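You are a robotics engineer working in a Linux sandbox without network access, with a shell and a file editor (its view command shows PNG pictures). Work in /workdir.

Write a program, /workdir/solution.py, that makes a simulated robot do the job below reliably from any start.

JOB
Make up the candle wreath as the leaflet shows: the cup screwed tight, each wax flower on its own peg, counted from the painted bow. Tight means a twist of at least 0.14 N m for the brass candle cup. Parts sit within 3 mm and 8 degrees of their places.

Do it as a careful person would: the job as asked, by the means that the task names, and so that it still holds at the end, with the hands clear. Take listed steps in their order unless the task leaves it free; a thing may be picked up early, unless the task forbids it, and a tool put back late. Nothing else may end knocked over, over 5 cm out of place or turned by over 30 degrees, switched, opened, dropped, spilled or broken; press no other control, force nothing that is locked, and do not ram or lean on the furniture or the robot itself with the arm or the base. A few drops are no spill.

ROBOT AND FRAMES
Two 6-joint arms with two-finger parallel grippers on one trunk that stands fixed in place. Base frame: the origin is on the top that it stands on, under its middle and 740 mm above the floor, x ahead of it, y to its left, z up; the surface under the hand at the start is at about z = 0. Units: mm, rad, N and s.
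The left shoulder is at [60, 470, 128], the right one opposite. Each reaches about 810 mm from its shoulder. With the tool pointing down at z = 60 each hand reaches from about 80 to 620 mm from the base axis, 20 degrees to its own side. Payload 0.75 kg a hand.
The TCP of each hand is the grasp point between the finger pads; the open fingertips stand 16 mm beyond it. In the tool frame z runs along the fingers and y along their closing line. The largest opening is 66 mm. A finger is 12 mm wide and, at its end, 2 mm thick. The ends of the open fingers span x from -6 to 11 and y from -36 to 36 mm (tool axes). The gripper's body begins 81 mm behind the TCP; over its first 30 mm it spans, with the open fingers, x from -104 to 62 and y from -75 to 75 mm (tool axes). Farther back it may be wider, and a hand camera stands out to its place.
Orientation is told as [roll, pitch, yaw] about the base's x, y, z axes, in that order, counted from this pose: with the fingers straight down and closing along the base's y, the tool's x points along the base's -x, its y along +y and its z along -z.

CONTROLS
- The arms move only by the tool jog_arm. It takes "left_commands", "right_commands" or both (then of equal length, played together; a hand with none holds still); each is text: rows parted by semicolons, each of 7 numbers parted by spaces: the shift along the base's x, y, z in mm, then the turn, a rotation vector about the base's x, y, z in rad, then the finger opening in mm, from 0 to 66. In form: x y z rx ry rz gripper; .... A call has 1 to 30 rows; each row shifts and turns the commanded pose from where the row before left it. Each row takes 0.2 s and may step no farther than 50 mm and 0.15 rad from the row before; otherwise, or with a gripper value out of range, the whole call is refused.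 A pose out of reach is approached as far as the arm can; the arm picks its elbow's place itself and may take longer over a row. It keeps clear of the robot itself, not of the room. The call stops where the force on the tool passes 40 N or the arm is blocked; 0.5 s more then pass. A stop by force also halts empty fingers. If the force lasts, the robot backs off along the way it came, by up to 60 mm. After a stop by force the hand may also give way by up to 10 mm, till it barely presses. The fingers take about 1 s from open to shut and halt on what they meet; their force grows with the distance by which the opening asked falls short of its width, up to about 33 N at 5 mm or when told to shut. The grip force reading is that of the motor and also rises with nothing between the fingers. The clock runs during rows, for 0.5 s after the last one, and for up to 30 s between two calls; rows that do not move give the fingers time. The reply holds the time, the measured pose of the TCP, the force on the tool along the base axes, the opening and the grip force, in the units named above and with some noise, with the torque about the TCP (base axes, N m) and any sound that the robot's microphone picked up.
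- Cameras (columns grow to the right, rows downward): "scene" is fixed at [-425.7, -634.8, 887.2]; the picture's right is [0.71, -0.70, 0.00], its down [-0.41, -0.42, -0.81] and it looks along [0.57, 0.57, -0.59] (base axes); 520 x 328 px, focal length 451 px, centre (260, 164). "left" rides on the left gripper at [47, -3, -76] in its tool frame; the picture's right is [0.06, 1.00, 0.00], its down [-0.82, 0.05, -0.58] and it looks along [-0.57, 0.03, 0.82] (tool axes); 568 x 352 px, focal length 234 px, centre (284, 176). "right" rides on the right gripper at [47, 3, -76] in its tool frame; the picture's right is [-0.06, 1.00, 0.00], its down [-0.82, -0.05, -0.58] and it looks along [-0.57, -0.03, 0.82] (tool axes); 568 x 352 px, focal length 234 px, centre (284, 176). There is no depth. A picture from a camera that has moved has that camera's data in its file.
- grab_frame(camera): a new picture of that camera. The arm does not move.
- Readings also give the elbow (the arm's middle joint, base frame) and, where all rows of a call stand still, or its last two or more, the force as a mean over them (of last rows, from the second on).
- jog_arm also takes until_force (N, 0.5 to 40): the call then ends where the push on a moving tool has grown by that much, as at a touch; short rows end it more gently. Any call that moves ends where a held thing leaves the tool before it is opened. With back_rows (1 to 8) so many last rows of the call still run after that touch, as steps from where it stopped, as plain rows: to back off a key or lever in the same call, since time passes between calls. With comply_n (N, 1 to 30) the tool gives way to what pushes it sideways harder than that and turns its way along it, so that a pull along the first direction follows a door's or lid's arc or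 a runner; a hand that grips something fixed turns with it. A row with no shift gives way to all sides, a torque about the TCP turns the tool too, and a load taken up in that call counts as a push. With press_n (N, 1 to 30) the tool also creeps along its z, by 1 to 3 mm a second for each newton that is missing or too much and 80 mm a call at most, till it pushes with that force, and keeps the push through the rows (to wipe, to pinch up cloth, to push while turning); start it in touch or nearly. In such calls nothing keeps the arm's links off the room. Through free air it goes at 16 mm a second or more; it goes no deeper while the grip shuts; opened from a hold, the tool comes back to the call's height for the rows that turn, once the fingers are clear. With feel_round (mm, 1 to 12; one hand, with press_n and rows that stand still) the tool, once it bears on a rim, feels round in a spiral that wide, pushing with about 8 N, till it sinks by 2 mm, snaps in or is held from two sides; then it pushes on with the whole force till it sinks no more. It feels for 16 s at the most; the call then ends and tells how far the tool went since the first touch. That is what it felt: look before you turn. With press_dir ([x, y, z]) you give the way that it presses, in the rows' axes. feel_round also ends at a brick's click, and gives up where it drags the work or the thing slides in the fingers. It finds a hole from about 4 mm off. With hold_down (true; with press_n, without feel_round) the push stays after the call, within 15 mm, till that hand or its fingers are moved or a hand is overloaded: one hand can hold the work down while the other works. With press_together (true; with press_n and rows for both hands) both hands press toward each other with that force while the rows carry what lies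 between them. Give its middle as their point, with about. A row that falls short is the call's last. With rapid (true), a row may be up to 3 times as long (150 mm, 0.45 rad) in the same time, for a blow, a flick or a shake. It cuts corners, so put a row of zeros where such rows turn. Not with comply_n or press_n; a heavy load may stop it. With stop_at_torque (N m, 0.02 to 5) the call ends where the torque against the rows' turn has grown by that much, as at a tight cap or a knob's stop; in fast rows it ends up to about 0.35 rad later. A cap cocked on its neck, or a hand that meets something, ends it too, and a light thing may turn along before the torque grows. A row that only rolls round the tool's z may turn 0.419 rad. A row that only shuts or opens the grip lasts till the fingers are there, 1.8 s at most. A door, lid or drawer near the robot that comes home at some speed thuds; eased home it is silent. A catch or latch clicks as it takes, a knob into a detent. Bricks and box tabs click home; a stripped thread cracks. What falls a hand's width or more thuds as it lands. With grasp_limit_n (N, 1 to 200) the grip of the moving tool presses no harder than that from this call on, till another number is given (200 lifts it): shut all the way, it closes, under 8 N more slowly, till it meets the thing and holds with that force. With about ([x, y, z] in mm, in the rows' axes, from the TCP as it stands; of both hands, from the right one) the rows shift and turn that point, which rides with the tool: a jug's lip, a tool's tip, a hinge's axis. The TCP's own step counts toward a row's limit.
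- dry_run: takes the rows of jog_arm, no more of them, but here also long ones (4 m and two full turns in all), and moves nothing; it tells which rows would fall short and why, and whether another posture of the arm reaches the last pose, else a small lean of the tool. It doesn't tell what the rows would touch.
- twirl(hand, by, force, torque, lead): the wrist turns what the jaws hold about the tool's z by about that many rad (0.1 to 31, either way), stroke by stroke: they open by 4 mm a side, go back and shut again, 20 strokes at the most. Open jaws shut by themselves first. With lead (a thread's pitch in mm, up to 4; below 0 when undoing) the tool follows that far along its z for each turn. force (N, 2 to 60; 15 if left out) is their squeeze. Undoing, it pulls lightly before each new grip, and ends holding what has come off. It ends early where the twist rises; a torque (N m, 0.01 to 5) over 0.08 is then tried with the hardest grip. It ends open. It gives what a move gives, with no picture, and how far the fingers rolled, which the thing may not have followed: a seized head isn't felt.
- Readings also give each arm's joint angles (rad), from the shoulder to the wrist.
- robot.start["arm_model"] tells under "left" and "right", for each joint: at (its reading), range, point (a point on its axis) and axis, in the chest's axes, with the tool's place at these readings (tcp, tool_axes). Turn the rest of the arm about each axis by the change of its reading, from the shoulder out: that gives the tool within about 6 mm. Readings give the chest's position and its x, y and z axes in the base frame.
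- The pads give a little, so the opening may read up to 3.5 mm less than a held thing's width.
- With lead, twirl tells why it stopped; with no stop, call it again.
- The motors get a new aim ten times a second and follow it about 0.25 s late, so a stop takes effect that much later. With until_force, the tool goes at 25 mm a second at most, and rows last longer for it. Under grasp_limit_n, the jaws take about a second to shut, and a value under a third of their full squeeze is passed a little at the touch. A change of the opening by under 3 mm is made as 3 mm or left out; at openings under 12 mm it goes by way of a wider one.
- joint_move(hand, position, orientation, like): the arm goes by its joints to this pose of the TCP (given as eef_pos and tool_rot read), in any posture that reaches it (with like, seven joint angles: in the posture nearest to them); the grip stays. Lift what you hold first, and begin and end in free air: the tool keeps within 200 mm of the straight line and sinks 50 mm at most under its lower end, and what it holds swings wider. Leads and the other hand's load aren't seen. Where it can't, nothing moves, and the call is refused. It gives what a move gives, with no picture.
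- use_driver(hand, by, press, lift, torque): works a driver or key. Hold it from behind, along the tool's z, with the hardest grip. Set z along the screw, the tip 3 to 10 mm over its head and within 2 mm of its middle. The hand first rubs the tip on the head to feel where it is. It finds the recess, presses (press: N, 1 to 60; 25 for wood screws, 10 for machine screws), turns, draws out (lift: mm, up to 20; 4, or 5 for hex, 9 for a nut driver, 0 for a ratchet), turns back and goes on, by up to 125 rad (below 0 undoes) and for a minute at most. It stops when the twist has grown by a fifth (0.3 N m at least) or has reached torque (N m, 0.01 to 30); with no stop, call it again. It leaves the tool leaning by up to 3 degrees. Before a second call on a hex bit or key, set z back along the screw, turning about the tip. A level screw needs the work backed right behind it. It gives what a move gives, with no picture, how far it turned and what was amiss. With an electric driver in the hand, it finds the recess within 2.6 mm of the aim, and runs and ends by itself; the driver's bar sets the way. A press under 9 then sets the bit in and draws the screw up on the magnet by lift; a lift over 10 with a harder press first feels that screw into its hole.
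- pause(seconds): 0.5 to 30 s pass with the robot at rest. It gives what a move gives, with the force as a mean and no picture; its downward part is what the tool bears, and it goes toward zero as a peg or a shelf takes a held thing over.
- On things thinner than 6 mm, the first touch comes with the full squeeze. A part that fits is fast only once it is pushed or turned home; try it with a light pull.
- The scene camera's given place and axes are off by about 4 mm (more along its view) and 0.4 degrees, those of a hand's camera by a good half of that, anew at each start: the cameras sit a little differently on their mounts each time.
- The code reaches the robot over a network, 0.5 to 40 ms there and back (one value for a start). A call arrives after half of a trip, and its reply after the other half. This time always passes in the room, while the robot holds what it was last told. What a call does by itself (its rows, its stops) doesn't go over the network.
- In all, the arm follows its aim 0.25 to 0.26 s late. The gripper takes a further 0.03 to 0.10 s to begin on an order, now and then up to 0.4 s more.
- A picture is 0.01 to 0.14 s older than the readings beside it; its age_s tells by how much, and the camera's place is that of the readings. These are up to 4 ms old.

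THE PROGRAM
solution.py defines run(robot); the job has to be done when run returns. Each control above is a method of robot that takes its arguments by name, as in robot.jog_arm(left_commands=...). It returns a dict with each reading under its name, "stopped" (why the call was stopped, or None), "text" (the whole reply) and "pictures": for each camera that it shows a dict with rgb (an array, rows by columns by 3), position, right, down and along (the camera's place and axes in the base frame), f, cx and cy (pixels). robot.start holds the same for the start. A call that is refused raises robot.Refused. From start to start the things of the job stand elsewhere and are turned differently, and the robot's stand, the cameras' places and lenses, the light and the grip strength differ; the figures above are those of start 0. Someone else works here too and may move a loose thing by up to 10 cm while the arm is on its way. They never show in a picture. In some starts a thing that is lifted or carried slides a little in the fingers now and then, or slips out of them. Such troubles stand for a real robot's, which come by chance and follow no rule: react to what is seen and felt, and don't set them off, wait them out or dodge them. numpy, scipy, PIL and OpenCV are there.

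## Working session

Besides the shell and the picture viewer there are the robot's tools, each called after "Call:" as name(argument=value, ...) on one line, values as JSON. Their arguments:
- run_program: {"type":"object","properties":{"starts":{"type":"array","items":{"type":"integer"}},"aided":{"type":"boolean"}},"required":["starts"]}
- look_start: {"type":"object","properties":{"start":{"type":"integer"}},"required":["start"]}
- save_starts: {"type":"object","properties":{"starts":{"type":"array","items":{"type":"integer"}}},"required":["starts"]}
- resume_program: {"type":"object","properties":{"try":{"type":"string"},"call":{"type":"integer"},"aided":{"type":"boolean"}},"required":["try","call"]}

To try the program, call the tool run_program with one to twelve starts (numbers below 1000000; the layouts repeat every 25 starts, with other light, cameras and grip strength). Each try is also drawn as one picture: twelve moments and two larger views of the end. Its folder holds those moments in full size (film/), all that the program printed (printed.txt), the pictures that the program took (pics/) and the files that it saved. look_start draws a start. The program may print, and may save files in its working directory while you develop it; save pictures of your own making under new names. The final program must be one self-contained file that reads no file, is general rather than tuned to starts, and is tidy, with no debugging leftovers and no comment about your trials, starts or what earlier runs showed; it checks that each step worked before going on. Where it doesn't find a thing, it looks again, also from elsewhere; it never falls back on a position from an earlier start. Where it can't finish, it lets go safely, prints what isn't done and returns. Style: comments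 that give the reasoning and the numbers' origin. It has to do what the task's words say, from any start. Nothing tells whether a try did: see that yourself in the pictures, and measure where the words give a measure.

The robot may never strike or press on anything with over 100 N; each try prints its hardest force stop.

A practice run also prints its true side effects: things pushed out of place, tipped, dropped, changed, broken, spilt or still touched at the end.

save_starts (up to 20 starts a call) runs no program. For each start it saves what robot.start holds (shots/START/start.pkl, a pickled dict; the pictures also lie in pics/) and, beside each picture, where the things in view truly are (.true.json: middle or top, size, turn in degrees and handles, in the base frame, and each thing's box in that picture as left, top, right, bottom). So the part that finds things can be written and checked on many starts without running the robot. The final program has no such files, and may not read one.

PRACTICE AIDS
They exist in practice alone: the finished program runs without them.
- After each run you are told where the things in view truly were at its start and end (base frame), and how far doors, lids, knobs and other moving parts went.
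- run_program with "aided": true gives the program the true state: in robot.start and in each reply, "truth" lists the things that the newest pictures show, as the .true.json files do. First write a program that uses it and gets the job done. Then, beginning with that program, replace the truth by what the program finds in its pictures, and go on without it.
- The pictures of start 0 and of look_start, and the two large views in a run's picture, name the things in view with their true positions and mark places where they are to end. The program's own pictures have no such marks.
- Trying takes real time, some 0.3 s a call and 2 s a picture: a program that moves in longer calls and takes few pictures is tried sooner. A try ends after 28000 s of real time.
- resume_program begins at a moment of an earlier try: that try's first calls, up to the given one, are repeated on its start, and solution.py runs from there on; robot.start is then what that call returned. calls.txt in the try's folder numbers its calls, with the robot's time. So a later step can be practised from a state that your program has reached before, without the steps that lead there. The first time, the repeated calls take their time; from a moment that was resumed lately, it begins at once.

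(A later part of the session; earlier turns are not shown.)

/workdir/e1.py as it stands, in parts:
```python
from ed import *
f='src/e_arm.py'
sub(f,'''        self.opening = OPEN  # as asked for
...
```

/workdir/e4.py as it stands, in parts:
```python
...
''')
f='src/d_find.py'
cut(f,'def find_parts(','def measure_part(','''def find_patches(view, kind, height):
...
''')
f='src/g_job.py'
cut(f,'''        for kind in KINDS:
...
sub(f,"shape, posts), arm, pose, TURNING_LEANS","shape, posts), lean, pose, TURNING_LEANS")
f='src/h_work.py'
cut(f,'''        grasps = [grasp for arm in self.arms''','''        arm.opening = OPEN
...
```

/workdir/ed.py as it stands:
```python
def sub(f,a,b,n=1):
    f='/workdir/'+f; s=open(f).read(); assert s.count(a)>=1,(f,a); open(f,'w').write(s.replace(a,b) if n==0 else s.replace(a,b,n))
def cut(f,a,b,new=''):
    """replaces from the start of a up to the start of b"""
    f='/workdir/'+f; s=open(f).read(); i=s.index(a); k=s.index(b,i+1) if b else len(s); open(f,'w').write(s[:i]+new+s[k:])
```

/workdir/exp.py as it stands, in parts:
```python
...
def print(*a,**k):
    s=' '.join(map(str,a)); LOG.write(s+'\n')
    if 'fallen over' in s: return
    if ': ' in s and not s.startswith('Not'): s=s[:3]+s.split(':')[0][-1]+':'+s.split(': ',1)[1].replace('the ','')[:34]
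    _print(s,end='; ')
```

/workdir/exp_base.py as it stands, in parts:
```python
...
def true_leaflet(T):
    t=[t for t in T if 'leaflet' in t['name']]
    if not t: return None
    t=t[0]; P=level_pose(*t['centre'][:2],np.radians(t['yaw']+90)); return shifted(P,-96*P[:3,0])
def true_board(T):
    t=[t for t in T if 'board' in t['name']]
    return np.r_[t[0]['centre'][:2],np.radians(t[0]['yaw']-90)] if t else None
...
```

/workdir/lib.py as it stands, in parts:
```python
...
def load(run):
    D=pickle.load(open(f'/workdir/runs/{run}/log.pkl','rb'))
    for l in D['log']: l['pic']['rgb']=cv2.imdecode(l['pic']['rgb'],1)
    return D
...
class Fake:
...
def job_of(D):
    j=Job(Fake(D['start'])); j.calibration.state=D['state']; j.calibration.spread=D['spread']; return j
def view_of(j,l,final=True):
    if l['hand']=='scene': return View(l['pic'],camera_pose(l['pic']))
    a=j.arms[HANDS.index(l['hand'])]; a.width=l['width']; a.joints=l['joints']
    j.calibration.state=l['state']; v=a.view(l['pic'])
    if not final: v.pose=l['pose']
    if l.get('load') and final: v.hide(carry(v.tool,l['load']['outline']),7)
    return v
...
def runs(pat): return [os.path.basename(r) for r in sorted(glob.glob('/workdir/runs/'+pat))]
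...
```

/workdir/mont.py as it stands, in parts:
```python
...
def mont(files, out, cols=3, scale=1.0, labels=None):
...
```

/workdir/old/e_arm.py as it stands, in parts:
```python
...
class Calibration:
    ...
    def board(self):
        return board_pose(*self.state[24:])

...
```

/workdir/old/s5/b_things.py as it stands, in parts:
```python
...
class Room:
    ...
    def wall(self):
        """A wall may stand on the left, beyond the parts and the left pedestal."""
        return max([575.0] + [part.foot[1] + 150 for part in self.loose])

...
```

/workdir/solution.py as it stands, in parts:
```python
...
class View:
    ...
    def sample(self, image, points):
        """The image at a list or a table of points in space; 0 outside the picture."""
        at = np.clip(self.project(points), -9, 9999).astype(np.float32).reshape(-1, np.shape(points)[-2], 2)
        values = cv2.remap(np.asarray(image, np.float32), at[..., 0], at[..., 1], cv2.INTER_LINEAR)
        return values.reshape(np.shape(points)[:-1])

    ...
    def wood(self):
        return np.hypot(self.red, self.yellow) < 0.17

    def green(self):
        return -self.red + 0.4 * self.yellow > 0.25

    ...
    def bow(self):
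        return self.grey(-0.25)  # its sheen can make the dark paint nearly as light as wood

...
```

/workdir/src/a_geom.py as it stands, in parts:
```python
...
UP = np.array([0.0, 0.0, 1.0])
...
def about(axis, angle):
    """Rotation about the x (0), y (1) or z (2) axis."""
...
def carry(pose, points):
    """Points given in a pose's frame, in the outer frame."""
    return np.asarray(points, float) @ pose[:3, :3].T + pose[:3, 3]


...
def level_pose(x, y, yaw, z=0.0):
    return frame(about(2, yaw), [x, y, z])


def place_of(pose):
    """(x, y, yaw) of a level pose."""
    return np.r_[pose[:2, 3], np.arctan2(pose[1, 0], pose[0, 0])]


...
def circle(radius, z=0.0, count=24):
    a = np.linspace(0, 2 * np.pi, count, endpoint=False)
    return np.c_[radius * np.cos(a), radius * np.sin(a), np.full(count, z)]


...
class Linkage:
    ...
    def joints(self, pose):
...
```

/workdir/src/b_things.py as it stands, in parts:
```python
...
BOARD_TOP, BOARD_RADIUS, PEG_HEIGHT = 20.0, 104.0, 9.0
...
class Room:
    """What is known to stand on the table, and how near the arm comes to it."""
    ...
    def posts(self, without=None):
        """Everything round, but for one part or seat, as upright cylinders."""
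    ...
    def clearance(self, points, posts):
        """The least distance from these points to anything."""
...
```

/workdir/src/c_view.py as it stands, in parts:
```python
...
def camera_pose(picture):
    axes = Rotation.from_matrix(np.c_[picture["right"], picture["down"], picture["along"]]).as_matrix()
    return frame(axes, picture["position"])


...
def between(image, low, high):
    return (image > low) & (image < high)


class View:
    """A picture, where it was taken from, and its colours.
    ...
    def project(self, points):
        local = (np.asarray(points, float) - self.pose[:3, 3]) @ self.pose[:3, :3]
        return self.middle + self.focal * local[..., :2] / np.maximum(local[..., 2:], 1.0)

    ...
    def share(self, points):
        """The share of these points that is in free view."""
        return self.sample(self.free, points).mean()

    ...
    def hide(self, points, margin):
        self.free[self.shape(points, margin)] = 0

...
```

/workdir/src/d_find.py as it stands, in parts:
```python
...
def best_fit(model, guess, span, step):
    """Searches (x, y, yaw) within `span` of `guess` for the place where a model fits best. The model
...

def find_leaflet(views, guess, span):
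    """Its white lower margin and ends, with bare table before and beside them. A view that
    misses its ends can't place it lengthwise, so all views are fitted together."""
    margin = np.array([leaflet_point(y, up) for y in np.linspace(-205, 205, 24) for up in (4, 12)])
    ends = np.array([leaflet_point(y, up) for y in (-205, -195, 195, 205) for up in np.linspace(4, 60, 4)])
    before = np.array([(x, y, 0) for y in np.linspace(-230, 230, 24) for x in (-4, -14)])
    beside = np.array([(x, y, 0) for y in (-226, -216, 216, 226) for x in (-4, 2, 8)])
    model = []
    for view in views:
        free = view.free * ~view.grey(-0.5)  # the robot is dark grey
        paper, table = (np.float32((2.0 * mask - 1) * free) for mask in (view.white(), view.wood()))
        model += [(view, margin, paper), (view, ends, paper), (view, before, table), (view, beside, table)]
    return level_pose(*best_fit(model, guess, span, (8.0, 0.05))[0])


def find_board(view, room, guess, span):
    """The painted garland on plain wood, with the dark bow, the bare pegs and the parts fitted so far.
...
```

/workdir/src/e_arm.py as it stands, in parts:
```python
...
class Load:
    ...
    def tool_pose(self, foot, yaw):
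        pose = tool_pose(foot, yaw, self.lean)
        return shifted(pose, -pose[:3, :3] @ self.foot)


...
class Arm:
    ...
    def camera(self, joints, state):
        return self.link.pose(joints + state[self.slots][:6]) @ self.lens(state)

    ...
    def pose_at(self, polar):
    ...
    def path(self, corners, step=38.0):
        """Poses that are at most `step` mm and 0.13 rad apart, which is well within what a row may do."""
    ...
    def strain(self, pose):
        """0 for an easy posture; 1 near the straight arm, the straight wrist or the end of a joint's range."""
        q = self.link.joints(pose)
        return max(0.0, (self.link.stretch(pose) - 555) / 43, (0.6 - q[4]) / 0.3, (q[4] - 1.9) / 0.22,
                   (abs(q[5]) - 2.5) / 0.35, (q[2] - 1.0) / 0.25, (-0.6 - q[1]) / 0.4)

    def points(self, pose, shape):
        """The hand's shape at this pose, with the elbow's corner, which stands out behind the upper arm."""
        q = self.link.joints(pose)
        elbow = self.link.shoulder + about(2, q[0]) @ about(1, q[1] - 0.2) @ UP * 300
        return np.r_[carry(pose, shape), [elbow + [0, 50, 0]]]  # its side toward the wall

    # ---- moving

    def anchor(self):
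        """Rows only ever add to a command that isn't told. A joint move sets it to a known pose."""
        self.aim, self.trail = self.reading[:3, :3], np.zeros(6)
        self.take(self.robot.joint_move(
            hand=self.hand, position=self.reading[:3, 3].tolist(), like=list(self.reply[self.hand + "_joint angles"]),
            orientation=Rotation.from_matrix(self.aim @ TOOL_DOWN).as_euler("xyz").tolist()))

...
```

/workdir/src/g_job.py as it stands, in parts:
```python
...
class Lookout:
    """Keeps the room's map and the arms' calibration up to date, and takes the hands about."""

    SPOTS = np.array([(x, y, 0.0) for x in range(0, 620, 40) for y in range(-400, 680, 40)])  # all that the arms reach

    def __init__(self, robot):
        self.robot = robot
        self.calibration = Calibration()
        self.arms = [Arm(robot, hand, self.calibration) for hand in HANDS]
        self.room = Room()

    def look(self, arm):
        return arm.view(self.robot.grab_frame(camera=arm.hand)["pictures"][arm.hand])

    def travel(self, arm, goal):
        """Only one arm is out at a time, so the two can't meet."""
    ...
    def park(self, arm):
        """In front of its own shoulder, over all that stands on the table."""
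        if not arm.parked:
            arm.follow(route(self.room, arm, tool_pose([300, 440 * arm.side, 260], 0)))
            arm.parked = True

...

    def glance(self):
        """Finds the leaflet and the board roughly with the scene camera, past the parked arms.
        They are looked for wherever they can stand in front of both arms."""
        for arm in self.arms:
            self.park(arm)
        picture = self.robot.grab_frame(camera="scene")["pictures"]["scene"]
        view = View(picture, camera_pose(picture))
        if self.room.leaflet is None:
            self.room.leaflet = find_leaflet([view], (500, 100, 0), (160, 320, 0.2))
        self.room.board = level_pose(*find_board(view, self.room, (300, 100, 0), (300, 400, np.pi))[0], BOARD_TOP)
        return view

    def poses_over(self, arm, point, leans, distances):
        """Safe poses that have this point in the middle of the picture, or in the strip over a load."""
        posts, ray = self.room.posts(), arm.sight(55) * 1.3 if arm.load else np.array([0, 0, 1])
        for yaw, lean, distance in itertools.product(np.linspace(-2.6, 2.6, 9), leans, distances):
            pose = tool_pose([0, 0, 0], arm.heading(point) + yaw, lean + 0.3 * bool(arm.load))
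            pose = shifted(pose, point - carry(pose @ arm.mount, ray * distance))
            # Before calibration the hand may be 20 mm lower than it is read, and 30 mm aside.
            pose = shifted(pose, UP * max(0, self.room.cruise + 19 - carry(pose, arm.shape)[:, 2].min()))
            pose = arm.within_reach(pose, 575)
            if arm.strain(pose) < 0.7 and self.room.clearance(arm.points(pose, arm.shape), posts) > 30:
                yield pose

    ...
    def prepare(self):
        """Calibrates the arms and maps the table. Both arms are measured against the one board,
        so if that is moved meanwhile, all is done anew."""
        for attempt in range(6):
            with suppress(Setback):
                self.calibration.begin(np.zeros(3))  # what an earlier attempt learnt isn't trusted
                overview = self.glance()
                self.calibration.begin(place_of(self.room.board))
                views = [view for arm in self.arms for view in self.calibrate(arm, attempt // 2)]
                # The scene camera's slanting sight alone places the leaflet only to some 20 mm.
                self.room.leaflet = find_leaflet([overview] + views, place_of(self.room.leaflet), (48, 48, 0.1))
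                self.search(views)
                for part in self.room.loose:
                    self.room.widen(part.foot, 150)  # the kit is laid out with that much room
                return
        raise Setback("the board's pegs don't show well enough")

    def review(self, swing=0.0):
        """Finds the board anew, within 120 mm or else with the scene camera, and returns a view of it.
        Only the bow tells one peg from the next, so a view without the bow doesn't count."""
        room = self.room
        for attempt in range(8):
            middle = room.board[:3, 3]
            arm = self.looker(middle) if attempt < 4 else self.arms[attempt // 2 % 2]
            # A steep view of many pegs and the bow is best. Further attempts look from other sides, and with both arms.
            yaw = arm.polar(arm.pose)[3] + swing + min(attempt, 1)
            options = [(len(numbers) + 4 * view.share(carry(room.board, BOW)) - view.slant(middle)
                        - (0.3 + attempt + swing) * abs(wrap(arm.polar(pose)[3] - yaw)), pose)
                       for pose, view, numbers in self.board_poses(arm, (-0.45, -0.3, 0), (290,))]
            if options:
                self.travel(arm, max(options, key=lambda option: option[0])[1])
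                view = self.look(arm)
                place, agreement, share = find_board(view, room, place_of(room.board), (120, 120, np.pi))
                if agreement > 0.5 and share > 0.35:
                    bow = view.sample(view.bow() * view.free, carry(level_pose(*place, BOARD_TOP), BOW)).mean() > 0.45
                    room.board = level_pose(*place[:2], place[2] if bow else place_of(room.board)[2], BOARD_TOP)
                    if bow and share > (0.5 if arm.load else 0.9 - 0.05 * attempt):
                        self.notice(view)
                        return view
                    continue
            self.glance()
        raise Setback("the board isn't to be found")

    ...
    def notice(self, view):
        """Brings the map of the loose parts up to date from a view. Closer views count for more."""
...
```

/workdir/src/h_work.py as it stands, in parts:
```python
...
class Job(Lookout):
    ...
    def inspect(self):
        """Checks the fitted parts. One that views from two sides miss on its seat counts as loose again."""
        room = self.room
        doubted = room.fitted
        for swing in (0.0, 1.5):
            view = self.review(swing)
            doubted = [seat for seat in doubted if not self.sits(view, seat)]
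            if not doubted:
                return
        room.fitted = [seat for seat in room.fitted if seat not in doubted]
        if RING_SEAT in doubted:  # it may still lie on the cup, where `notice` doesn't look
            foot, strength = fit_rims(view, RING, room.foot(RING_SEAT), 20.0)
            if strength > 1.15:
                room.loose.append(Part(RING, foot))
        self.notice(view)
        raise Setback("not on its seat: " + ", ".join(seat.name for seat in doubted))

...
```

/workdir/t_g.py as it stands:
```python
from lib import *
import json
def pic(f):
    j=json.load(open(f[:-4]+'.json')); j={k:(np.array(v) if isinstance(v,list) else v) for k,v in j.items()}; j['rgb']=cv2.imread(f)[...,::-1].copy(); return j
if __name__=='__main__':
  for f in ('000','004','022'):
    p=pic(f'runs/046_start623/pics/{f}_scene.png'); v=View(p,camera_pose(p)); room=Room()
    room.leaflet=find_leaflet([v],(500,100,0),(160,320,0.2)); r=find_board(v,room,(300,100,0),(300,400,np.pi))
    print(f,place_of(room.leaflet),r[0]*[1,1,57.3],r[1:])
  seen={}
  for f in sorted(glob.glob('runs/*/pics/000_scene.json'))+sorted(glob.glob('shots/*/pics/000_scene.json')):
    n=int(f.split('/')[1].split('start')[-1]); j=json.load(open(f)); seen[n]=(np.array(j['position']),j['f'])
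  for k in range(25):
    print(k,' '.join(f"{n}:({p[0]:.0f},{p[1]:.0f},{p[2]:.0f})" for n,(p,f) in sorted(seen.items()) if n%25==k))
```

```bash
cd /workdir && python3 - <<'E'
from ed import *
cut('src/e_arm.py','    def points(self, pose, shape):','    # ---- moving','''    def elbow(self, pose):
        """The elbow's corner, which stands out behind the upper arm."""
        q = self.link.joints(pose)
        return self.link.shoulder + about(2, q[0]) @ about(1, q[1] - 0.2) @ UP * 300

    def points(self, pose, shape):
        """The hand's shape at this pose, and the side of the elbow that is toward the wall."""
        return np.r_[carry(pose, shape), [self.elbow(pose) + [0, 50, 0]]]

    def limbs(self, pose):
        """Points round the upper arm, the forearm and the hand at this pose. The links are up to 90 mm thick."""
        corners = np.array(list(itertools.product((-45, 45), repeat=3)))
        wrist = pose[:3, 3] - self.link.hand * pose[:3, 2]
        links = [np.r_[self.elbow(pose) + corners, end + corners] for end in (self.link.shoulder, wrist)]
        return links + [carry(pose, self.shape)]

''')
cut('src/g_job.py','    def glance(self):','    def poses_over(','''    def overview(self, picture, poses):
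        """The scene camera's view past the arms at these poses."""
        view = View(picture, camera_pose(picture))
        for arm, pose in poses.items():
            for limb in arm.limbs(pose):
                view.hide(limb, 0)
        return view

    def clear_sight(self):
        """Parks the arms. The scene camera may stand behind one; that one then goes where it hides less."""
        for arm in self.arms:
            self.park(arm)
        picture, parked = self.robot.start["pictures"]["scene"], {arm: arm.pose for arm in self.arms}
        options = [(arm, arm.pose_at([heading * arm.side, 330, z, 0, 0]))
                   for arm in self.arms for heading in (0, -1.2) for z in (260, 400)]
        shares = [self.overview(picture, {**parked, arm: pose}).share(self.FIELD) for arm, pose in options]
        if max(shares) > self.overview(picture, parked).share(self.FIELD) + 0.1:
            self.travel(*options[np.argmax(shares)])

    def glance(self):
        """Finds the leaflet and the board roughly with the scene camera.
        They are looked for wherever they can stand in front of both arms."""
        self.clear_sight()
        picture = self.robot.grab_frame(camera="scene")["pictures"]["scene"]
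        view = self.overview(picture, {arm: arm.pose for arm in self.arms})
        if self.room.leaflet is None:
            self.room.leaflet = find_leaflet([view], (500, 100, 0), (160, 320, 0.2))
        self.room.board = level_pose(*find_board(view, self.room, (300, 100, 0), (300, 400, np.pi))[0], BOARD_TOP)
        return view

''')
sub('src/g_job.py','''  # all that the arms reach
''','''  # all that the arms reach
    FIELD = SPOTS[between(SPOTS[:, 0], 100, 570) & between(SPOTS[:, 1], -170, 370)]  # what both reach with ease
''')
sub('src/g_job.py','''                overview = self.glance()
''','''                overview = self.glance()
                if attempt % 2:  # from afar, something else may have been taken for the bow
                    self.review()
''')
sub('src/g_job.py','''                        self.notice(view)
                        return view
''','''                        return view
''')
sub('src/h_work.py','''            view = self.review(swing)
''','''            view = self.review(swing)
            self.notice(view)
''')
E
cat > t_g2.py <<'E'
from t_g import *
S=pickle.load(open('shots/23/start.pkl','rb')); j=Job(Fake(S)); ims=[]; lab=[]
parked={a:tool_pose([300,440*a.side,255],0) for a in j.arms}
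for r in runs('04[056]*')+runs('03[5-9]*'):
    fs=sorted(glob.glob(f'runs/{r}/pics/*_scene.png'))
    if len(fs)<2: continue
    p=pic(fs[1]); v=j.overview(p,parked)
    options=[(a,a.pose_at([h*a.side,330,z,0,0])) for a in j.arms for h in (0,-1.2) for z in (260,400)]
    sh=np.array([j.overview(p,{**parked,a:q}).share(j.FIELD) for a,q in options]); s0=v.share(j.FIELD)
    v0=View(p,camera_pose(p)); out=[]
    for w in (v0,v):
        room=Room(); room.leaflet=find_leaflet([w],(500,100,0),(160,320,0.2)); b=find_board(w,room,(300,100,0),(300,400,np.pi)); out.append(np.r_[place_of(room.leaflet)[:2],b[0]*[1,1,57.3],b[1:]])
    d=out[0]-out[1]
    if s0<0.93 or np.abs(d[:5]).max()>4: 
        print(r,p['position'].round(),'parked %.2f'%s0,sh,'\n    ',out[0],out[1])
        im=p['rgb'][...,::-1].copy(); c,_=cv2.findContours(1-v.free,cv2.RETR_LIST,cv2.CHAIN_APPROX_NONE); cv2.drawContours(im,c,-1,(0,255,0),1)
        for x,y in v.project(j.FIELD): cv2.circle(im,(int(x),int(y)),1,(255,0,0),-1)
        ims.append(im); lab.append(r)
print([ (a.hand,round(a.strain(q),2),round(j.room.clearance(a.points(q,a.shape),j.room.posts()))) for a,q in options])
mont(ims[:12],'v/a.png',3,0.85,lab)
E
time python3 t_g2.py
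```

```text
Still running in the background as job /tmp/bash_jobs.1000/5899f4951090 (pid 11825).
```

View /workdir/v/a.png

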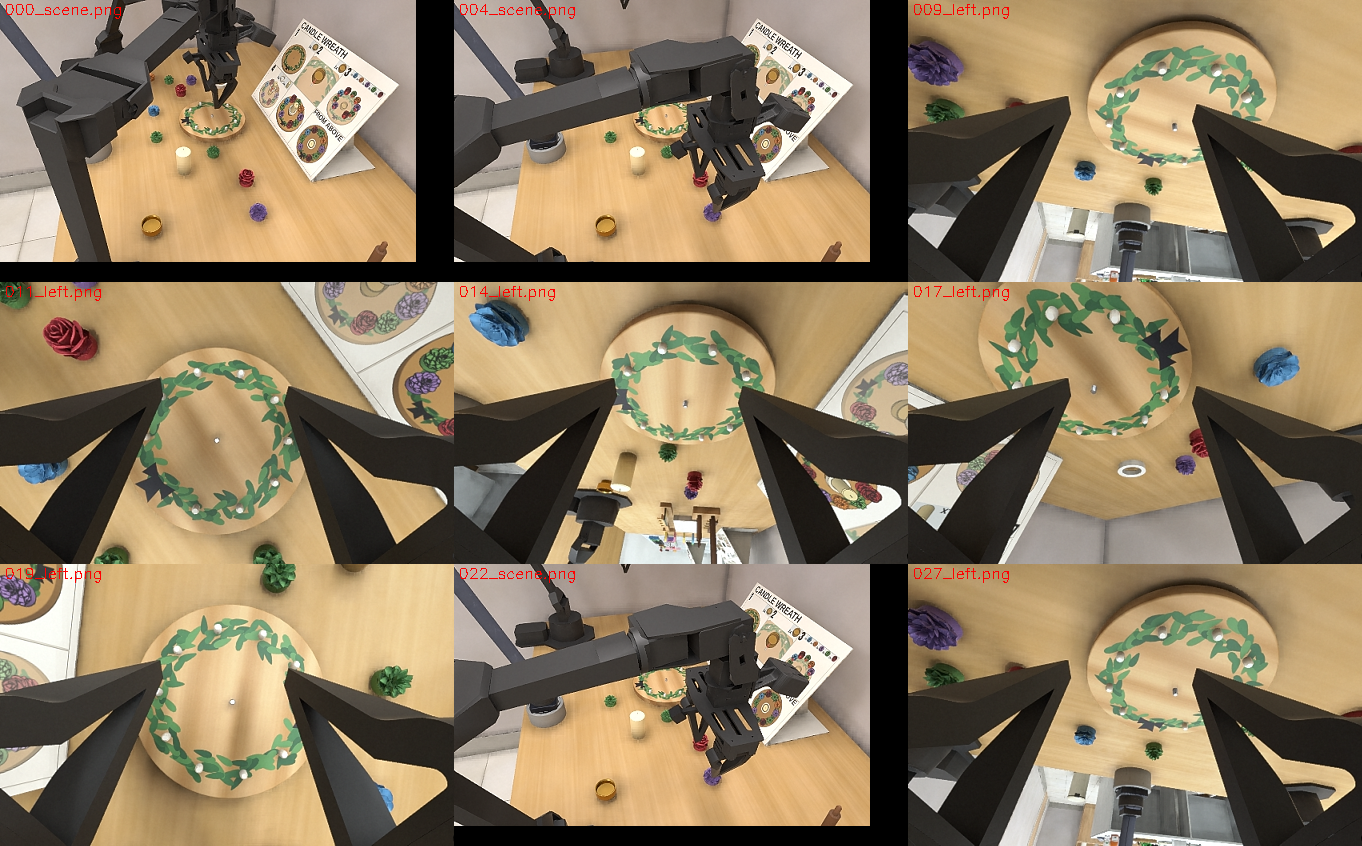

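```bash
cat /tmp/bash_jobs.1000/5899f4951090/stdout; cd /workdir; ls -d runs/04[056]* runs/03[5-9]* | wc -l; ps aux | grep t_g2 | head -2
```

```text
59
agent    11962  0.0  0.0   4320  2640 ?        S    01:21   0:00 grep t_g2
```

Call:
save_starts(starts=[700,701,702,703,704,705,706,707,708,709,710,711,712,713,714,715,716,717,718,719])

```text
shots/700: start.pkl, pics/000_scene.true.json, pics/000_right.true.json, pics/000_left.true.json
shots/701: start.pkl, pics/000_scene.true.json, pics/000_right.true.json, pics/000_left.true.json
shots/702: start.pkl, pics/000_scene.true.json, pics/000_right.true.json, pics/000_left.true.json
shots/703: start.pkl, pics/000_scene.true.json, pics/000_right.true.json, pics/000_left.true.json
shots/704: start.pkl, pics/000_scene.true.json, pics/000_right.true.json, pics/000_left.true.json
shots/705: start.pkl, pics/000_scene.true.json, pics/000_right.true.json, pics/000_left.true.json
shots/706: start.pkl, pics/000_scene.true.json, pics/000_right.true.json, pics/000_left.true.json
shots/707: start.pkl, pics/000_scene.true.json, pics/000_right.true.json, pics/000_left.true.json
shots/708: start.pkl, pics/000_scene.true.json, pics/000_right.true.json, pics/000_left.true.json
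shots/709: start.pkl, pics/000_scene.true.json, pics/000_right.true.json, pics/000_left.true.json
shots/710: start.pkl, pics/000_scene.true.json, pics/000_right.true.json, pics/000_left.true.json
shots/711: start.pkl, pics/000_scene.true.json, pics/000_right.true.json, pics/000_left.true.json
shots/712: start.pkl, pics/000_scene.true.json, pics/000_right.true.json, pics/000_left.true.json
shots/713: start.pkl, pics/000_scene.true.json, pics/000_right.true.json, pics/000_left.true.json
shots/714: start.pkl, pics/000_scene.true.json, pics/000_right.true.json, pics/000_left.true.json
shots/715: start.pkl, pics/000_scene.true.json, pics/000_right.true.json, pics/000_left.true.json
shots/716: start.pkl, pics/000_scene.true.json, pics/000_right.true.json, pics/000_left.true.json
shots/717: start.pkl, pics/000_scene.true.json, pics/000_right.true.json, pics/000_left.true.json
shots/718: start.pkl, pics/000_scene.true.json, pics/000_right.true.json, pics/000_left.true.json
shots/719: start.pkl, pics/000_scene.true.json, pics/000_right.true.json, pics/000_left.true.json
```

```bash
sleep 100; cat /tmp/bash_jobs.1000/5899f4951090/stdout /tmp/bash_jobs.1000/5899f4951090/stderr
```

```text
040_start421 [ -702. -1486.  1446.] parked 0.56 [0.56 0.56 0.56 0.56 0.66 0.71 0.51 0.59] 
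     [459.    21.   268.75  19.5  -34.2    0.3    1.  ] [458.    19.    38.5    1.5   87.02   0.26   1.  ]
046_start617 [ 129. -835.  562.] parked 0.45 [0.45 0.45 0.45 0.45 0.72 0.83 0.98 1.  ] 
     [ 551.    338.    344.      6.75 -177.63    0.63    1.  ] [ 404.     -3.    344.25    6.75 -177.81    0.65    0.74]
046_start623 [ 168. -725.  613.] parked 0.05 [0.05 0.05 0.05 0.05 0.07 0.28 0.87 1.  ] 
     [562.   -53.   378.75  67.25  -0.18   0.64   1.  ] [ 653.    -34.    574.25 -175.75  -96.87    0.34    0.12]
035_start214 [ -13.  543. 1367.] parked 0.90 [0.93 0.92 0.64 0.56 0.9  0.9  0.9  0.9 ] 
     [548.   156.   271.75 113.5  -78.97   0.75   1.  ] [548.   156.   271.75 113.5  -78.97   0.75   1.  ]
037_start214 [ -13.  543. 1367.] parked 0.90 [0.93 0.92 0.64 0.56 0.9  0.9  0.9  0.9 ] 
     [548.   156.   271.75 113.5  -78.97   0.75   1.  ] [548.   156.   271.75 113.5  -78.97   0.75   1.  ]
038_start214 [ -13.  543. 1367.] parked 0.90 [0.93 0.92 0.64 0.56 0.9  0.9  0.9  0.9 ] 
     [548.   156.   271.75 113.5  -78.97   0.75   1.  ] [548.   156.   271.75 113.5  -78.97   0.75   1.  ]
[('left', 0.0, 30), ('left', np.float64(1.42), 30), ('left', 0.0, 28), ('left', np.float64(1.42), 82), ('right', 0.0, 19), ('right', np.float64(1.42), 159), ('right', 0.0, 90), ('right', np.float64(1.42), 159)]

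real	10m38.:00s
user	8m50.529s
sys	2m7.673s
```

View /workdir/v/a.png

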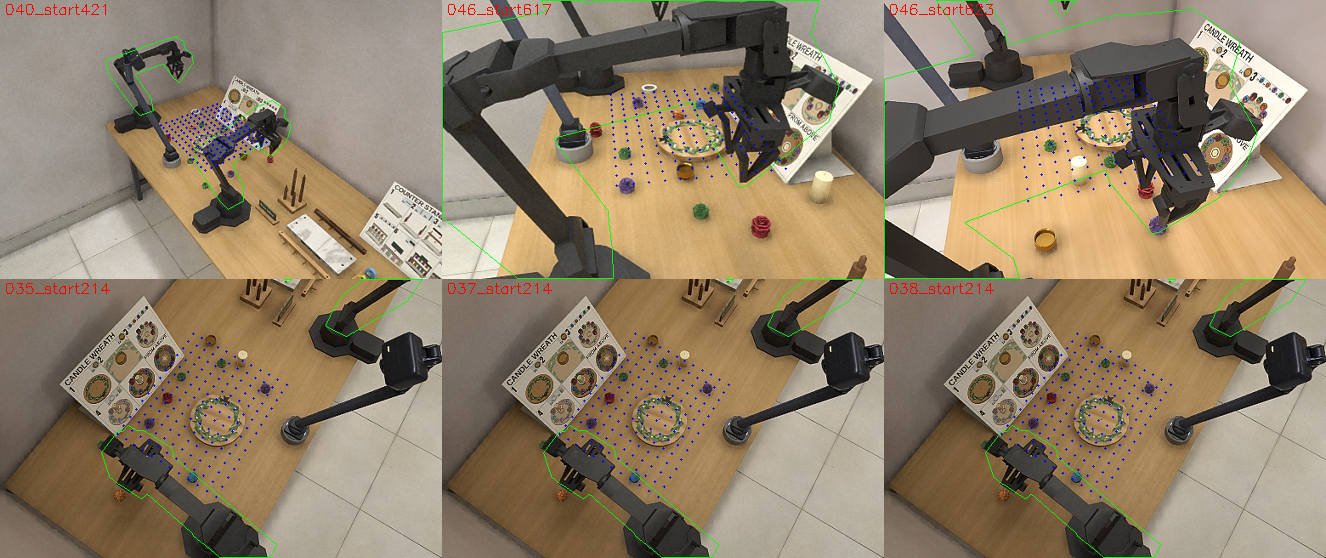

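```bash
cd /workdir && python3 - <<'E'
from ed import *
sub('src/e_arm.py','''The links are up to 90 mm thick."""
        corners = np.array(list(itertools.product((-45, 45), repeat=3)))''','''The links are about 60 mm thick."""
        corners = np.array(list(itertools.product((-30, 30), repeat=3)))''')
cut('src/g_job.py','    def clear_sight(self):','    def glance(','''    def clear_sight(self):
        """Parks the arms. The scene camera may stand behind one; that one then goes where it hides less."""
        for arm in self.arms:
            self.park(arm)
        picture, parked = self.robot.start["pictures"]["scene"], {arm: arm.pose for arm in self.arms}
        best, choice = self.overview(picture, parked).share(self.FIELD) + 0.1, None  # a smaller gain isn't worth it
        for arm, heading, radius in itertools.product(self.arms, (-1.3, -0.7, 0.7, 1.3), (250, 330)):
            pose = arm.pose_at([heading, radius, 290, 0, 0])  # over all that stands on the table
            share = self.overview(picture, {**parked, arm: pose}).share(self.FIELD)
            if share > best and self.room.clearance(arm.points(pose, arm.shape), self.room.posts()) > 15:
                best, choice = share, (arm, pose)
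        if choice:
            self.travel(*choice)

''')
sub('src/g_job.py','find_leaflet([view], (500, 100, 0), (160, 320, 0.2))','find_leaflet([view])')
sub('src/g_job.py','find_leaflet([overview] + views, place_of(self.room.leaflet), (48, 48, 0.1))','find_leaflet([overview] + views)')
sub('src/g_job.py','''        """Finds the leaflet and the board roughly with the scene camera.
        They are looked for wherever they can stand in front of both arms."""''','''        """Finds the leaflet and the board roughly with the scene camera, wherever both arms could reach the board."""''')
sub('src/d_find.py','def find_leaflet(views, guess, span):','def find_leaflet(views):')
sub('src/d_find.py','''    return level_pose(*best_fit(model, guess, span, (8.0, 0.05))[0])''','''    # It stands beyond the parts, anywhere between the arms, and faces the robot.
    return level_pose(*best_fit(model, (500, 100, 0), (160, 320, 0.2), (8.0, 0.05))[0])''')
E
cat > t_g3.py <<'E'
from t_g import *
S=pickle.load(open('shots/23/start.pkl','rb')); j=Job(Fake(S))
parked={a:tool_pose([300,440*a.side,255],0) for a in j.arms}
seen={}
for f in sorted(glob.glob('runs/*/pics/000_scene.json'))+sorted(glob.glob('shots/*/pics/000_scene.json')):
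    seen[int(f.split('/')[1].split('start')[-1])]=f
print(len(seen))
for n,f in sorted(seen.items()):
    p=pic(f[:-5]+'.png'); s0=j.overview(p,parked).share(j.FIELD)
    if s0<0.85:
        o=[(j.overview(p,{**parked,a:q}).share(j.FIELD),a.hand,h,r,round(a.strain(q),1)) for a in j.arms for h in (-1.3,-0.7,0.7,1.3) for r in (250,330) for q in [a.pose_at([h,r,290,0,0])] if j.room.clearance(a.points(q,a.shape),j.room.posts())>15]
        b=max(o); print(n,p['position'].round(),'%.2f -> %.2f'%(s0,b[0]),*b[1:],'all %.2f'%View(p,camera_pose(p)).share(j.FIELD))
E
cat > t_g4.py <<'E'
from lib import *
done=set()
for r in runs('0[34]*')[::-1]:
    n=int(r.split('start')[1])
    if n in done or not os.path.exists(f'runs/{r}/log.pkl'): continue
    D=load(r); L=D['log']
    if len(L)<12 or L[0]['hand']!='scene' or any(l['hand']=='scene' for l in L[1:11]): continue
    done.add(n); j=job_of(D); V=[view_of(j,L[0])]
    for l in L[1:11]: V.append(view_of(j,{**l,'state':L[11]['state']}))
    t=time.time(); a=place_of(find_leaflet(V)); b=place_of(L[11]['leaflet']); d=a-b
    if abs(d[:2]).max()>3: print(r,a,b,time.time()-t,flush=True)
    if len(done)>=30: break
print(len(done))
E
(timeout 400 python3 t_g4.py > v/g4.txt 2>&1 &) ; timeout 300 python3 t_g3.py; sleep 120; cat v/g4.txt
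```

```text
126
421 [ -702. -1486.  1446.] 0.69 -> 0.76 right 0.7 330 0.0 all 1.00
617 [ 129. -835.  562.] 0.63 -> 1.00 right 1.3 330 0.0 all 1.00
623 [ 168. -725.  613.] 0.13 -> 1.00 right -1.3 330 0.0 all 1.00
705 [-475. -904.  870.] 0.73 -> 0.88 right 0.7 330 0.0 all 1.00
043_start506 [493.   -31.    -0.03] [497. -33.   0.] 1.2404885292053223
038_start209 [562.    41.    -0.02] [566.    34.    -0.01] 1.3320744037628174
037_start204 [436.   126.     0.08] [427.   120.     0.04] 1.2485787868499756
036_start213 [505.    -1.     0.01] [506.     6.    -0.03] 1.2796742916107178
035_start218 [481.   13.   -0.1] [484.    18.    -0.09] 1.3135368824005127
035_start208 [496.   133.     0.01] [491.   135.    -0.01] 1.307971477508545
035_start200 [480.    71.    -0.03] [481.    62.    -0.03] 1.3130905628204346
034_start219 [508.  -4.   0.] [515.     2.    -0.01] 1.3059425354003906
034_start215 [564.    13.    -0.04] [563.     1.    -0.01] 1.3093438148498535
034_start205 [558.    61.     0.01] [562.    60.    -0.02] 1.2366390228271484
034_start201 [441.   141.    -0.11] [445.   153.    -0.12] 1.361379861831665
033_start121 [456.     7.     0.05] [458.    15.     0.01] 1.3354854583740234
30
```

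```bash
cd /workdir && python3 - <<'E'
from ed import *
sub('src/e_arm.py','''The links are about 60 mm thick."""
        corners = np.array(list(itertools.product((-30, 30), repeat=3)))''','''The links are up to 70 mm thick."""
        corners = np.array(list(itertools.product((-35, 35), repeat=3)))''')
cut('src/g_job.py','    def overview(self','    def poses_over(','''    def scene_view(self, picture, moved=None, pose=None):
        """The scene camera's view past the arms, as they stand or with one moved to this pose."""
        view = View(picture, camera_pose(picture))
        for arm in self.arms:
            for limb in arm.limbs(pose if arm is moved else arm.pose):
                view.hide(limb, 0)
        return view

    def overview(self):
        """The table as the scene camera sees it with the arms parked. That camera may stand
        behind an arm; the arm then swings aside for a second picture, which fills in the first."""
        for arm in self.arms:
            self.park(arm)
        picture = self.robot.grab_frame(camera="scene")["pictures"]["scene"]
        view = self.scene_view(picture)
        hidden = self.FIELD[view.sample(1 - view.free, self.FIELD) > 0]
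        if len(hidden) < 20:  # spots; the board covers 21
            return view
        options = [(arm, arm.pose_at([heading, radius, 290, 0, 0]))  # over all that stands on the table
                   for arm, heading, radius in itertools.product(self.arms, (-1.3, -0.7, 0.7, 1.3), (250, 330))]
        options = [(arm, pose) for arm, pose in options
                   if self.room.clearance(arm.points(pose, arm.shape), self.room.posts()) > 15]
        self.travel(*max(options, key=lambda option: self.scene_view(picture, *option).share(hidden)))
        second = self.robot.grab_frame(camera="scene")["pictures"]["scene"]
        both = View({**picture, "rgb": np.where(view.free[..., None], picture["rgb"], second["rgb"])}, view.pose)
        both.free = view.free | self.scene_view(second).free
        return both

    def glance(self):
        """Finds the leaflet and the board roughly; the board wherever both arms could reach it."""
        view = self.overview()
        if self.room.leaflet is None:
            self.room.leaflet = find_leaflet([view])
        self.room.board = level_pose(*find_board(view, self.room, (300, 100, 0), (300, 400, np.pi))[0], BOARD_TOP)
        return view

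''')
E
cat > exp_prep.py <<'E'
def experiment(x):
    glance=x.glance; n=[0]
    def g():
        v=glance(); T=x.robot.truth; n[0]+=1
        if n[0]==1:
            im=np.exp(v.light); im=np.uint8(np.clip(im*150,0,255))*(0.5+0.5*v.free); cv2.imwrite('both.png',im)
        print('glance',place_of(x.room.board)*[1,1,57.3],place_of(x.room.leaflet),'truth',true_board(T)*[1,1,57.3] if true_board(T) is not None else None,true_leaflet(T) is not None and place_of(true_leaflet(T)))
        if SPOIL and n[0]==1: x.room.board=x.room.board@level_pose(0,0,2.0)
        return v
    x.glance=g
    x.prepare(); print('calibrated',place_of(x.room.board)*[1,1,57.3],place_of(x.room.leaflet),len(x.room.loose)); x.finish=None
    for a in x.arms: x.park(a)
SPOIL=False
E
cat src/*.py exp_base.py exp_prep.py > solution.py; sed -i 's/^SPOIL=False/SPOIL=None/; s/if SPOIL and n\[0\]==1/if x.robot.start["pictures"]["scene"]["position"][2]>850 and n[0]==1/' solution.py; tail -5 solution.py
```

```text
        return v
    x.glance=g
    x.prepare(); print('calibrated',place_of(x.room.board)*[1,1,57.3],place_of(x.room.leaflet),len(x.room.loose)); x.finish=None
    for a in x.arms: x.park(a)
SPOIL=None
```

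Call:
run_program(starts=[623,617,421,705], aided=true)

```text
start 623: the program ran to its end; ended at 89 s after 40 calls; force stops 0; side effects: none; picture: runs/048_start623/film.png
truly, at the start (base frame, mm): wreath board middle [360.0, 60.0, 15.0], turned -90.0 degrees; wreath rose middle [291.0, 244.0, 20.0], turned 2.0 degrees; wreath succulent middle [326.0, -90.0, 15.0], turned -80.0 degrees; wreath peony middle [377.0, -312.0, 16.0], turned -49.0 degrees; wreath daisy middle [192.0, 379.0, 10.0], turned -116.0 degrees; wreath succulent middle [261.0, 339.0, 15.0], turned -48.0 degrees; wreath rose middle [383.0, -210.0, 20.0], turned -44.0 degrees; wreath blossom middle [185.0, 148.0, 12.0], turned -61.0 degrees; wreath succulent middle [179.0, 12.0, 15.0], turned 133.0 degrees; wreath peony middle [342.0, 316.0, 16.0], turned -68.0 degrees; pillar candle middle [237.0, -132.0, 39.0], turned 33.0 degrees; china drip ring middle [446.0, 279.0, 6.0], turned 33.0 degrees; brass candle cup middle [136.0, -296.0, 13.0], turned -122.0 degrees; candle wreath leaflet middle [633.0, -35.0, 133.0], turned -88.0 degrees; tall upright middle [465.0, -537.0, 107.0], turned -90.0 degrees; short upright middle [415.0, -537.0, 65.0], turned -90.0 degrees
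truly, at the end (base frame, mm): wreath board middle [360.0, 60.0, 15.0], turned -90.0 degrees; wreath rose middle [291.0, 244.0, 20.0], turned 2.0 degrees; wreath succulent middle [326.0, -90.0, 15.0], turned -80.0 degrees; wreath peony middle [377.0, -312.0, 16.0], turned -49.0 degrees; wreath daisy middle [192.0, 379.0, 10.0], turned -116.0 degrees; wreath succulent middle [261.0, 339.0, 15.0], turned -48.0 degrees; wreath rose middle [383.0, -210.0, 20.0], turned -44.0 degrees; wreath blossom middle [185.0, 148.0, 12.0], turned -61.0 degrees; wreath succulent middle [179.0, 12.0, 15.0], turned 133.0 degrees; wreath peony middle [342.0, 316.0, 16.0], turned -68.0 degrees; pillar candle middle [237.0, -132.0, 39.0], turned 33.0 degrees; china drip ring middle [446.0, 279.0, 6.0], turned 33.0 degrees; brass candle cup middle [136.0, -296.0, 13.0], turned -122.0 degrees; tall upright middle [465.0, -537.0, 107.0], turned -90.0 degrees; short upright middle [415.0, -537.0, 65.0], turned -90.0 degrees; header sign middle [290.0, -550.0, 31.0], turned -90.0 degrees
[ WARN:0@17.280] global loadsave.cpp:1063 imwrite_ Unsupported depth image for selected encoder is fallbacked to CV_8U.
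glance [376.25  67.75 178.35] [557.   -29.     0.03] truth [ 360.     60.   -180.01] False
calibrated [358.59  60.79 179.88] [547.   -36.     0.05] 12

start 617: the program ran to its end; ended at 112 s after 51 calls; force stops 0; side effects: none; picture: runs/048_start617/film.png
truly, at the start (base frame, mm): wreath board middle [335.0, 9.0, 15.0], turned -88.0 degrees; wreath rose middle [56.0, 93.0, 20.0], turned -170.0 degrees; wreath succulent middle [137.0, -36.0, 15.0], turned -154.0 degrees; wreath peony middle [134.0, -176.0, 16.0], turned 1.0 degrees; wreath daisy middle [323.0, 162.0, 10.0], turned -174.0 degrees; wreath succulent middle [499.0, 352.0, 15.0], turned -137.0 degrees; wreath rose middle [401.0, -355.0, 20.0], turned -152.0 degrees; wreath blossom middle [413.0, 220.0, 12.0], turned -153.0 degrees; wreath succulent middle [291.0, -286.0, 15.0], turned -174.0 degrees; wreath peony middle [199.0, 264.0, 16.0], turned 180.0 degrees; pillar candle middle [573.0, -276.0, 39.0], turned 46.0 degrees; china drip ring middle [252.0, 389.0, 6.0], turned 177.0 degrees; brass candle cup middle [284.0, -146.0, 13.0], turned 166.0 degrees; candle wreath leaflet middle [603.0, -3.0, 133.0], turned -86.0 degrees; tall upright middle [415.0, -587.0, 107.0], turned -90.0 degrees
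truly, at the end (base frame, mm): wreath board middle [335.0, 9.0, 15.0], turned -88.0 degrees; wreath rose middle [56.0, 93.0, 20.0], turned -170.0 degrees; wreath succulent middle [137.0, -36.0, 15.0], turned -154.0 degrees; wreath peony middle [134.0, -176.0, 16.0], turned 1.0 degrees; wreath daisy middle [323.0, 162.0, 10.0], turned -174.0 degrees; wreath succulent middle [499.0, 352.0, 15.0], turned -137.0 degrees; wreath rose middle [401.0, -355.0, 20.0], turned -152.0 degrees; wreath blossom middle [413.0, 220.0, 12.0], turned -153.0 degrees; wreath succulent middle [291.0, -286.0, 15.0], turned -174.0 degrees; wreath peony middle [199.0, 264.0, 16.0], turned 180.0 degrees; pillar candle middle [573.0, -276.0, 39.0], turned 46.0 degrees; china drip ring middle [252.0, 389.0, 6.0], turned 177.0 degrees; brass candle cup middle [284.0, -146.0, 13.0], turned 166.0 degrees; tall upright middle [415.0, -587.0, 107.0], turned -90.0 degrees; short upright middle [365.0, -587.0, 65.0], turned -90.0 degrees; tall upright middle [415.0, -643.0, 107.0], turned -90.0 degrees
[ WARN:0@18.941] global loadsave.cpp:1063 imwrite_ Unsupported depth image for selected encoder is fallbacked to CV_8U.
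glance [ 343.75    6.   -177.99] [519.    -8.     0.07] truth [ 335.      9.   -178.01] False
calibrated [ 337.55    6.82 -178.51] [516.    -9.     0.06] 12

start 421: the program ran to its end; ended at 596 s after 250 calls; force stops 0; side effects: none; picture: runs/048_start421/film.png
truly, at the start (base frame, mm): wreath board middle [260.0, 10.0, 15.0], turned -90.0 degrees; wreath rose middle [81.0, 193.0, 20.0], turned 165.0 degrees; wreath succulent middle [49.0, -268.0, 15.0], turned 12.0 degrees; wreath daisy middle [265.0, 219.0, 10.0], turned -130.0 degrees; wreath succulent middle [328.0, 199.0, 15.0], turned 177.0 degrees; wreath rose middle [458.0, -312.0, 20.0], turned 65.0 degrees; wreath succulent middle [87.0, -55.0, 15.0], turned -30.0 degrees; wreath peony middle [407.0, 76.0, 16.0], turned -8.0 degrees; pillar candle middle [116.0, -337.0, 39.0], turned 23.0 degrees; china drip ring middle [374.0, 347.0, 6.0], turned 18.0 degrees; brass candle cup middle [351.0, -205.0, 13.0], turned -70.0 degrees; tall upright middle [365.0, -587.0, 107.0], turned -90.0 degrees; candle wreath leaflet middle [551.0, 12.0, 133.0], turned -88.0 degrees; short upright middle [315.0, -587.0, 65.0], turned -90.0 degrees; tall upright middle [365.0, -643.0, 107.0], turned -90.0 degrees; short upright middle [315.0, -643.0, 65.0], turned -90.0 degrees
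truly, at the end (base frame, mm): wreath board middle [260.0, 10.0, 15.0], turned -90.0 degrees; wreath rose middle [81.0, 193.0, 20.0], turned 165.0 degrees; wreath succulent middle [49.0, -268.0, 15.0], turned 12.0 degrees; wreath peony middle [209.0, -275.0, 16.0], turned 78.0 degrees; wreath daisy middle [265.0, 219.0, 10.0], turned -130.0 degrees; wreath succulent middle [328.0, 199.0, 15.0], turned 177.0 degrees; wreath rose middle [458.0, -312.0, 20.0], turned 65.0 degrees; wreath blossom middle [50.0, 111.0, 12.0], turned -108.0 degrees; wreath succulent middle [87.0, -55.0, 15.0], turned -30.0 degrees; wreath peony middle [407.0, 76.0, 16.0], turned -8.0 degrees; pillar candle middle [116.0, -337.0, 39.0], turned 23.0 degrees; china drip ring middle [374.0, 347.0, 6.0], turned 18.0 degrees; brass candle cup middle [351.0, -205.0, 13.0], turned -70.0 degrees
    10.   -180.01] False
glance [37.5  0.  87.2] [460.    18.     0.04] truth [ 260.     10.   -180.01] False
glance [34.5  -1.5  82.37] [460.    18.     0.04] truth [ 260.     10.   -180.01] False
glance [38.25  0.   86.85] [460.    18.     0.04] truth [ 260.     10.   -180.01] False
glance [37.    0.   87.38] [460.    18.     0.04] truth [ 260.     10.   -180.01] False
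glance [38.25  0.   86.85] [460.    18.     0.04] truth [ 260.     10.   -180.01] False
glance [37.5  0.  87.2] [460.    18.     0.04] truth [ 260.     10.   -180.01] False
glance [36.5   0.25 87.56] [460.    18.     0.04] truth [ 260.     10.   -180.01] False
glance [37.75  2.   87.38] [460.    18.     0.04] truth [ 260.     10.   -180.01] False
glance [37.5  0.  87.2] [460.    18.     0.04] truth [ 260.     10.   -180.01] False
glance [36.   1.  87.2] [460.    18.     0.04] truth [ 260.     10.   -180.01] False
glance [37.    0.   87.38] [460.    18.     0.04] truth [ 260.     10.   -180.01] False
glance [37.5  0.  87.2] [460.    18.     0.04] truth [ 260.     10.   -180.01] False
glance [37.5  0.  87.2] [460.    18.     0.04] truth [ 260.     10.   -180.01] False
glance [37.5  0.  87.2] [460.    18.     0.04] truth [ 260.     10.   -180.01] False
glance [34.25 -2.   82.37] [460.    18.     0.04] truth [ 260.     10.   -180.01] False
glance [38.25  0.   86.85] [460.    18.     0.04] truth [ 260.     10.   -180.01] False
glance [37.5  0.  87.2] [460.    18.     0.04] truth [ 260.     10.   -180.01] False
glance [ 34.5   -2.   104.57] [460.    18.     0.04] truth [ 260.     10.   -180.01] False
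glance [37.5  0.  87.2] [460.    18.     0.04] truth [ 260.     10.   -180.01] False
glance [38.25  0.   86.85] [460.    18.     0.04] truth [ 260.     10.   -180.01] False
glance [38.25  0.   86.85] [460.    18.     0.04] truth [ 260.     10.   -180.01] False
glance [37.5  0.  87.2] [460.    18.     0.04] truth [ 260.     10.   -180.01] False
glance [38.25  0.   86.85] [460.    18.     0.04] truth [ 260.     10.   -180.01] False
Traceback (most recent call last):
  File "solution.py", line 1933, in run
    try: experiment(x)
         ~~~~~~~~~~^^^
  File "solution.py", line 1963, in experiment
    x.prepare(); print('calibrated',place_of(x.room.board)*[1,1,57.3],place_of(x.room.leaflet),len(x.room.loose)); x.finish=None
    ~~~~~~~~~^^
  File "solution.py", line 1334, in prepare
    raise Setback("the board's pegs don't show well enough")
<run_path>.Setback: the board's pegs don't show well enough

start 705: the program ran to its end; ended at 148 s after 69 calls; force stops 0; side effects: none; picture: runs/048_start705/film.png
truly, at the start (base frame, mm): wreath board middle [333.0, 35.0, 15.0], turned -93.0 degrees; wreath rose middle [329.0, 224.0, 20.0], turned -42.0 degrees; wreath succulent middle [484.0, -8.0, 15.0], turned -100.0 degrees; wreath peony middle [417.0, -238.0, 16.0], turned 5.0 degrees; wreath daisy middle [566.0, 352.0, 10.0], turned -66.0 degrees; wreath succulent middle [156.0, 301.0, 15.0], turned 11.0 degrees; wreath rose middle [66.0, -75.0, 20.0], turned 163.0 degrees; wreath blossom middle [485.0, 126.0, 12.0], turned -50.0 degrees; wreath succulent middle [353.0, -158.0, 15.0], turned 15.0 degrees; wreath peony middle [253.0, 201.0, 16.0], turned -169.0 degrees; pillar candle middle [444.0, -167.0, 39.0], turned 9.0 degrees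; china drip ring middle [302.0, 346.0, 6.0], turned 81.0 degrees; brass candle cup middle [456.0, -334.0, 13.0], turned -51.0 degrees; candle wreath leaflet middle [647.0, 61.0, 133.0], turned -90.0 degrees; tall upright middle [465.0, -537.0, 107.0], turned -90.0 degrees; short upright middle [415.0, -537.0, 65.0], turned -90.0 degrees
truly, at the end (base frame, mm): wreath board middle [333.0, 35.0, 15.0], turned -93.0 degrees; wreath rose middle [329.0, 224.0, 20.0], turned -42.0 degrees; wreath peony middle [417.0, -238.0, 16.0], turned 5.0 degrees; wreath daisy middle [566.0, 352.0, 10.0], turned -66.0 degrees; wreath succulent middle [156.0, 301.0, 15.0], turned 11.0 degrees; wreath rose middle [66.0, -75.0, 20.0], turned 163.0 degrees; wreath blossom middle [485.0, 126.0, 12.0], turned -50.0 degrees; wreath succulent middle [353.0, -158.0, 15.0], turned 15.0 degrees; wreath peony middle [253.0, 201.0, 16.0], turned -169.0 degrees; pillar candle middle [444.0, -167.0, 39.0], turned 9.0 degrees; china drip ring middle [302.0, 346.0, 6.0], turned 81.0 degrees; brass candle cup middle [456.0, -334.0, 13.0], turned -51.0 degrees; tall upright middle [465.0, -537.0, 107.0], turned -90.0 degrees; short upright middle [415.0, -537.0, 65.0], turned -90.0 degrees; header sign middle [290.0, -550.0, 31.0], turned -90.0 degrees; sign rest middle [290.0, -550.0, 8.0], turned -90.0 degrees
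[ WARN:0@13.067] global loadsave.cpp:1063 imwrite_ Unsupported depth image for selected encoder is fallbacked to CV_8U.
glance [350.    35.25 177.45] [577.    29.     0.05] truth [ 333.     35.   -183.01] False
glance [349.75  34.75 177.27] [577.    29.     0.05] truth [ 333.     35.   -183.01] False
calibrated [337.38  36.98 177.45] [559.    55.     0.02] 12
```

```bash
cd /workdir && cat src/*.py > solution.py; python3 - <<'E'
from t_g import *
fs=sorted(glob.glob('runs/048_start421/pics/*_scene.png'))[1:3]; print(fs)
ims=[cv2.imread(f)[60:260,100:360] for f in fs]+[cv2.imread('runs/048_start421/both.png')[60:260,100:360]]
p=pic(fs[1]); v=View(p,camera_pose(p)); ims.append(np.dstack([v.bow()*255,v.green()*255,v.wood()*120]).astype(np.uint8)[60:260,100:360])
print(v.project(np.array([[260,10,20.],[37,0,20]]))-[100,60])
mont(ims,'v/a.png',2,2.2)
E
```

```text
['runs/048_start421/pics/004_scene.png', 'runs/048_start421/pics/007_scene.png']
[[146.18 108.24]
 [108.77 125.88]]
```

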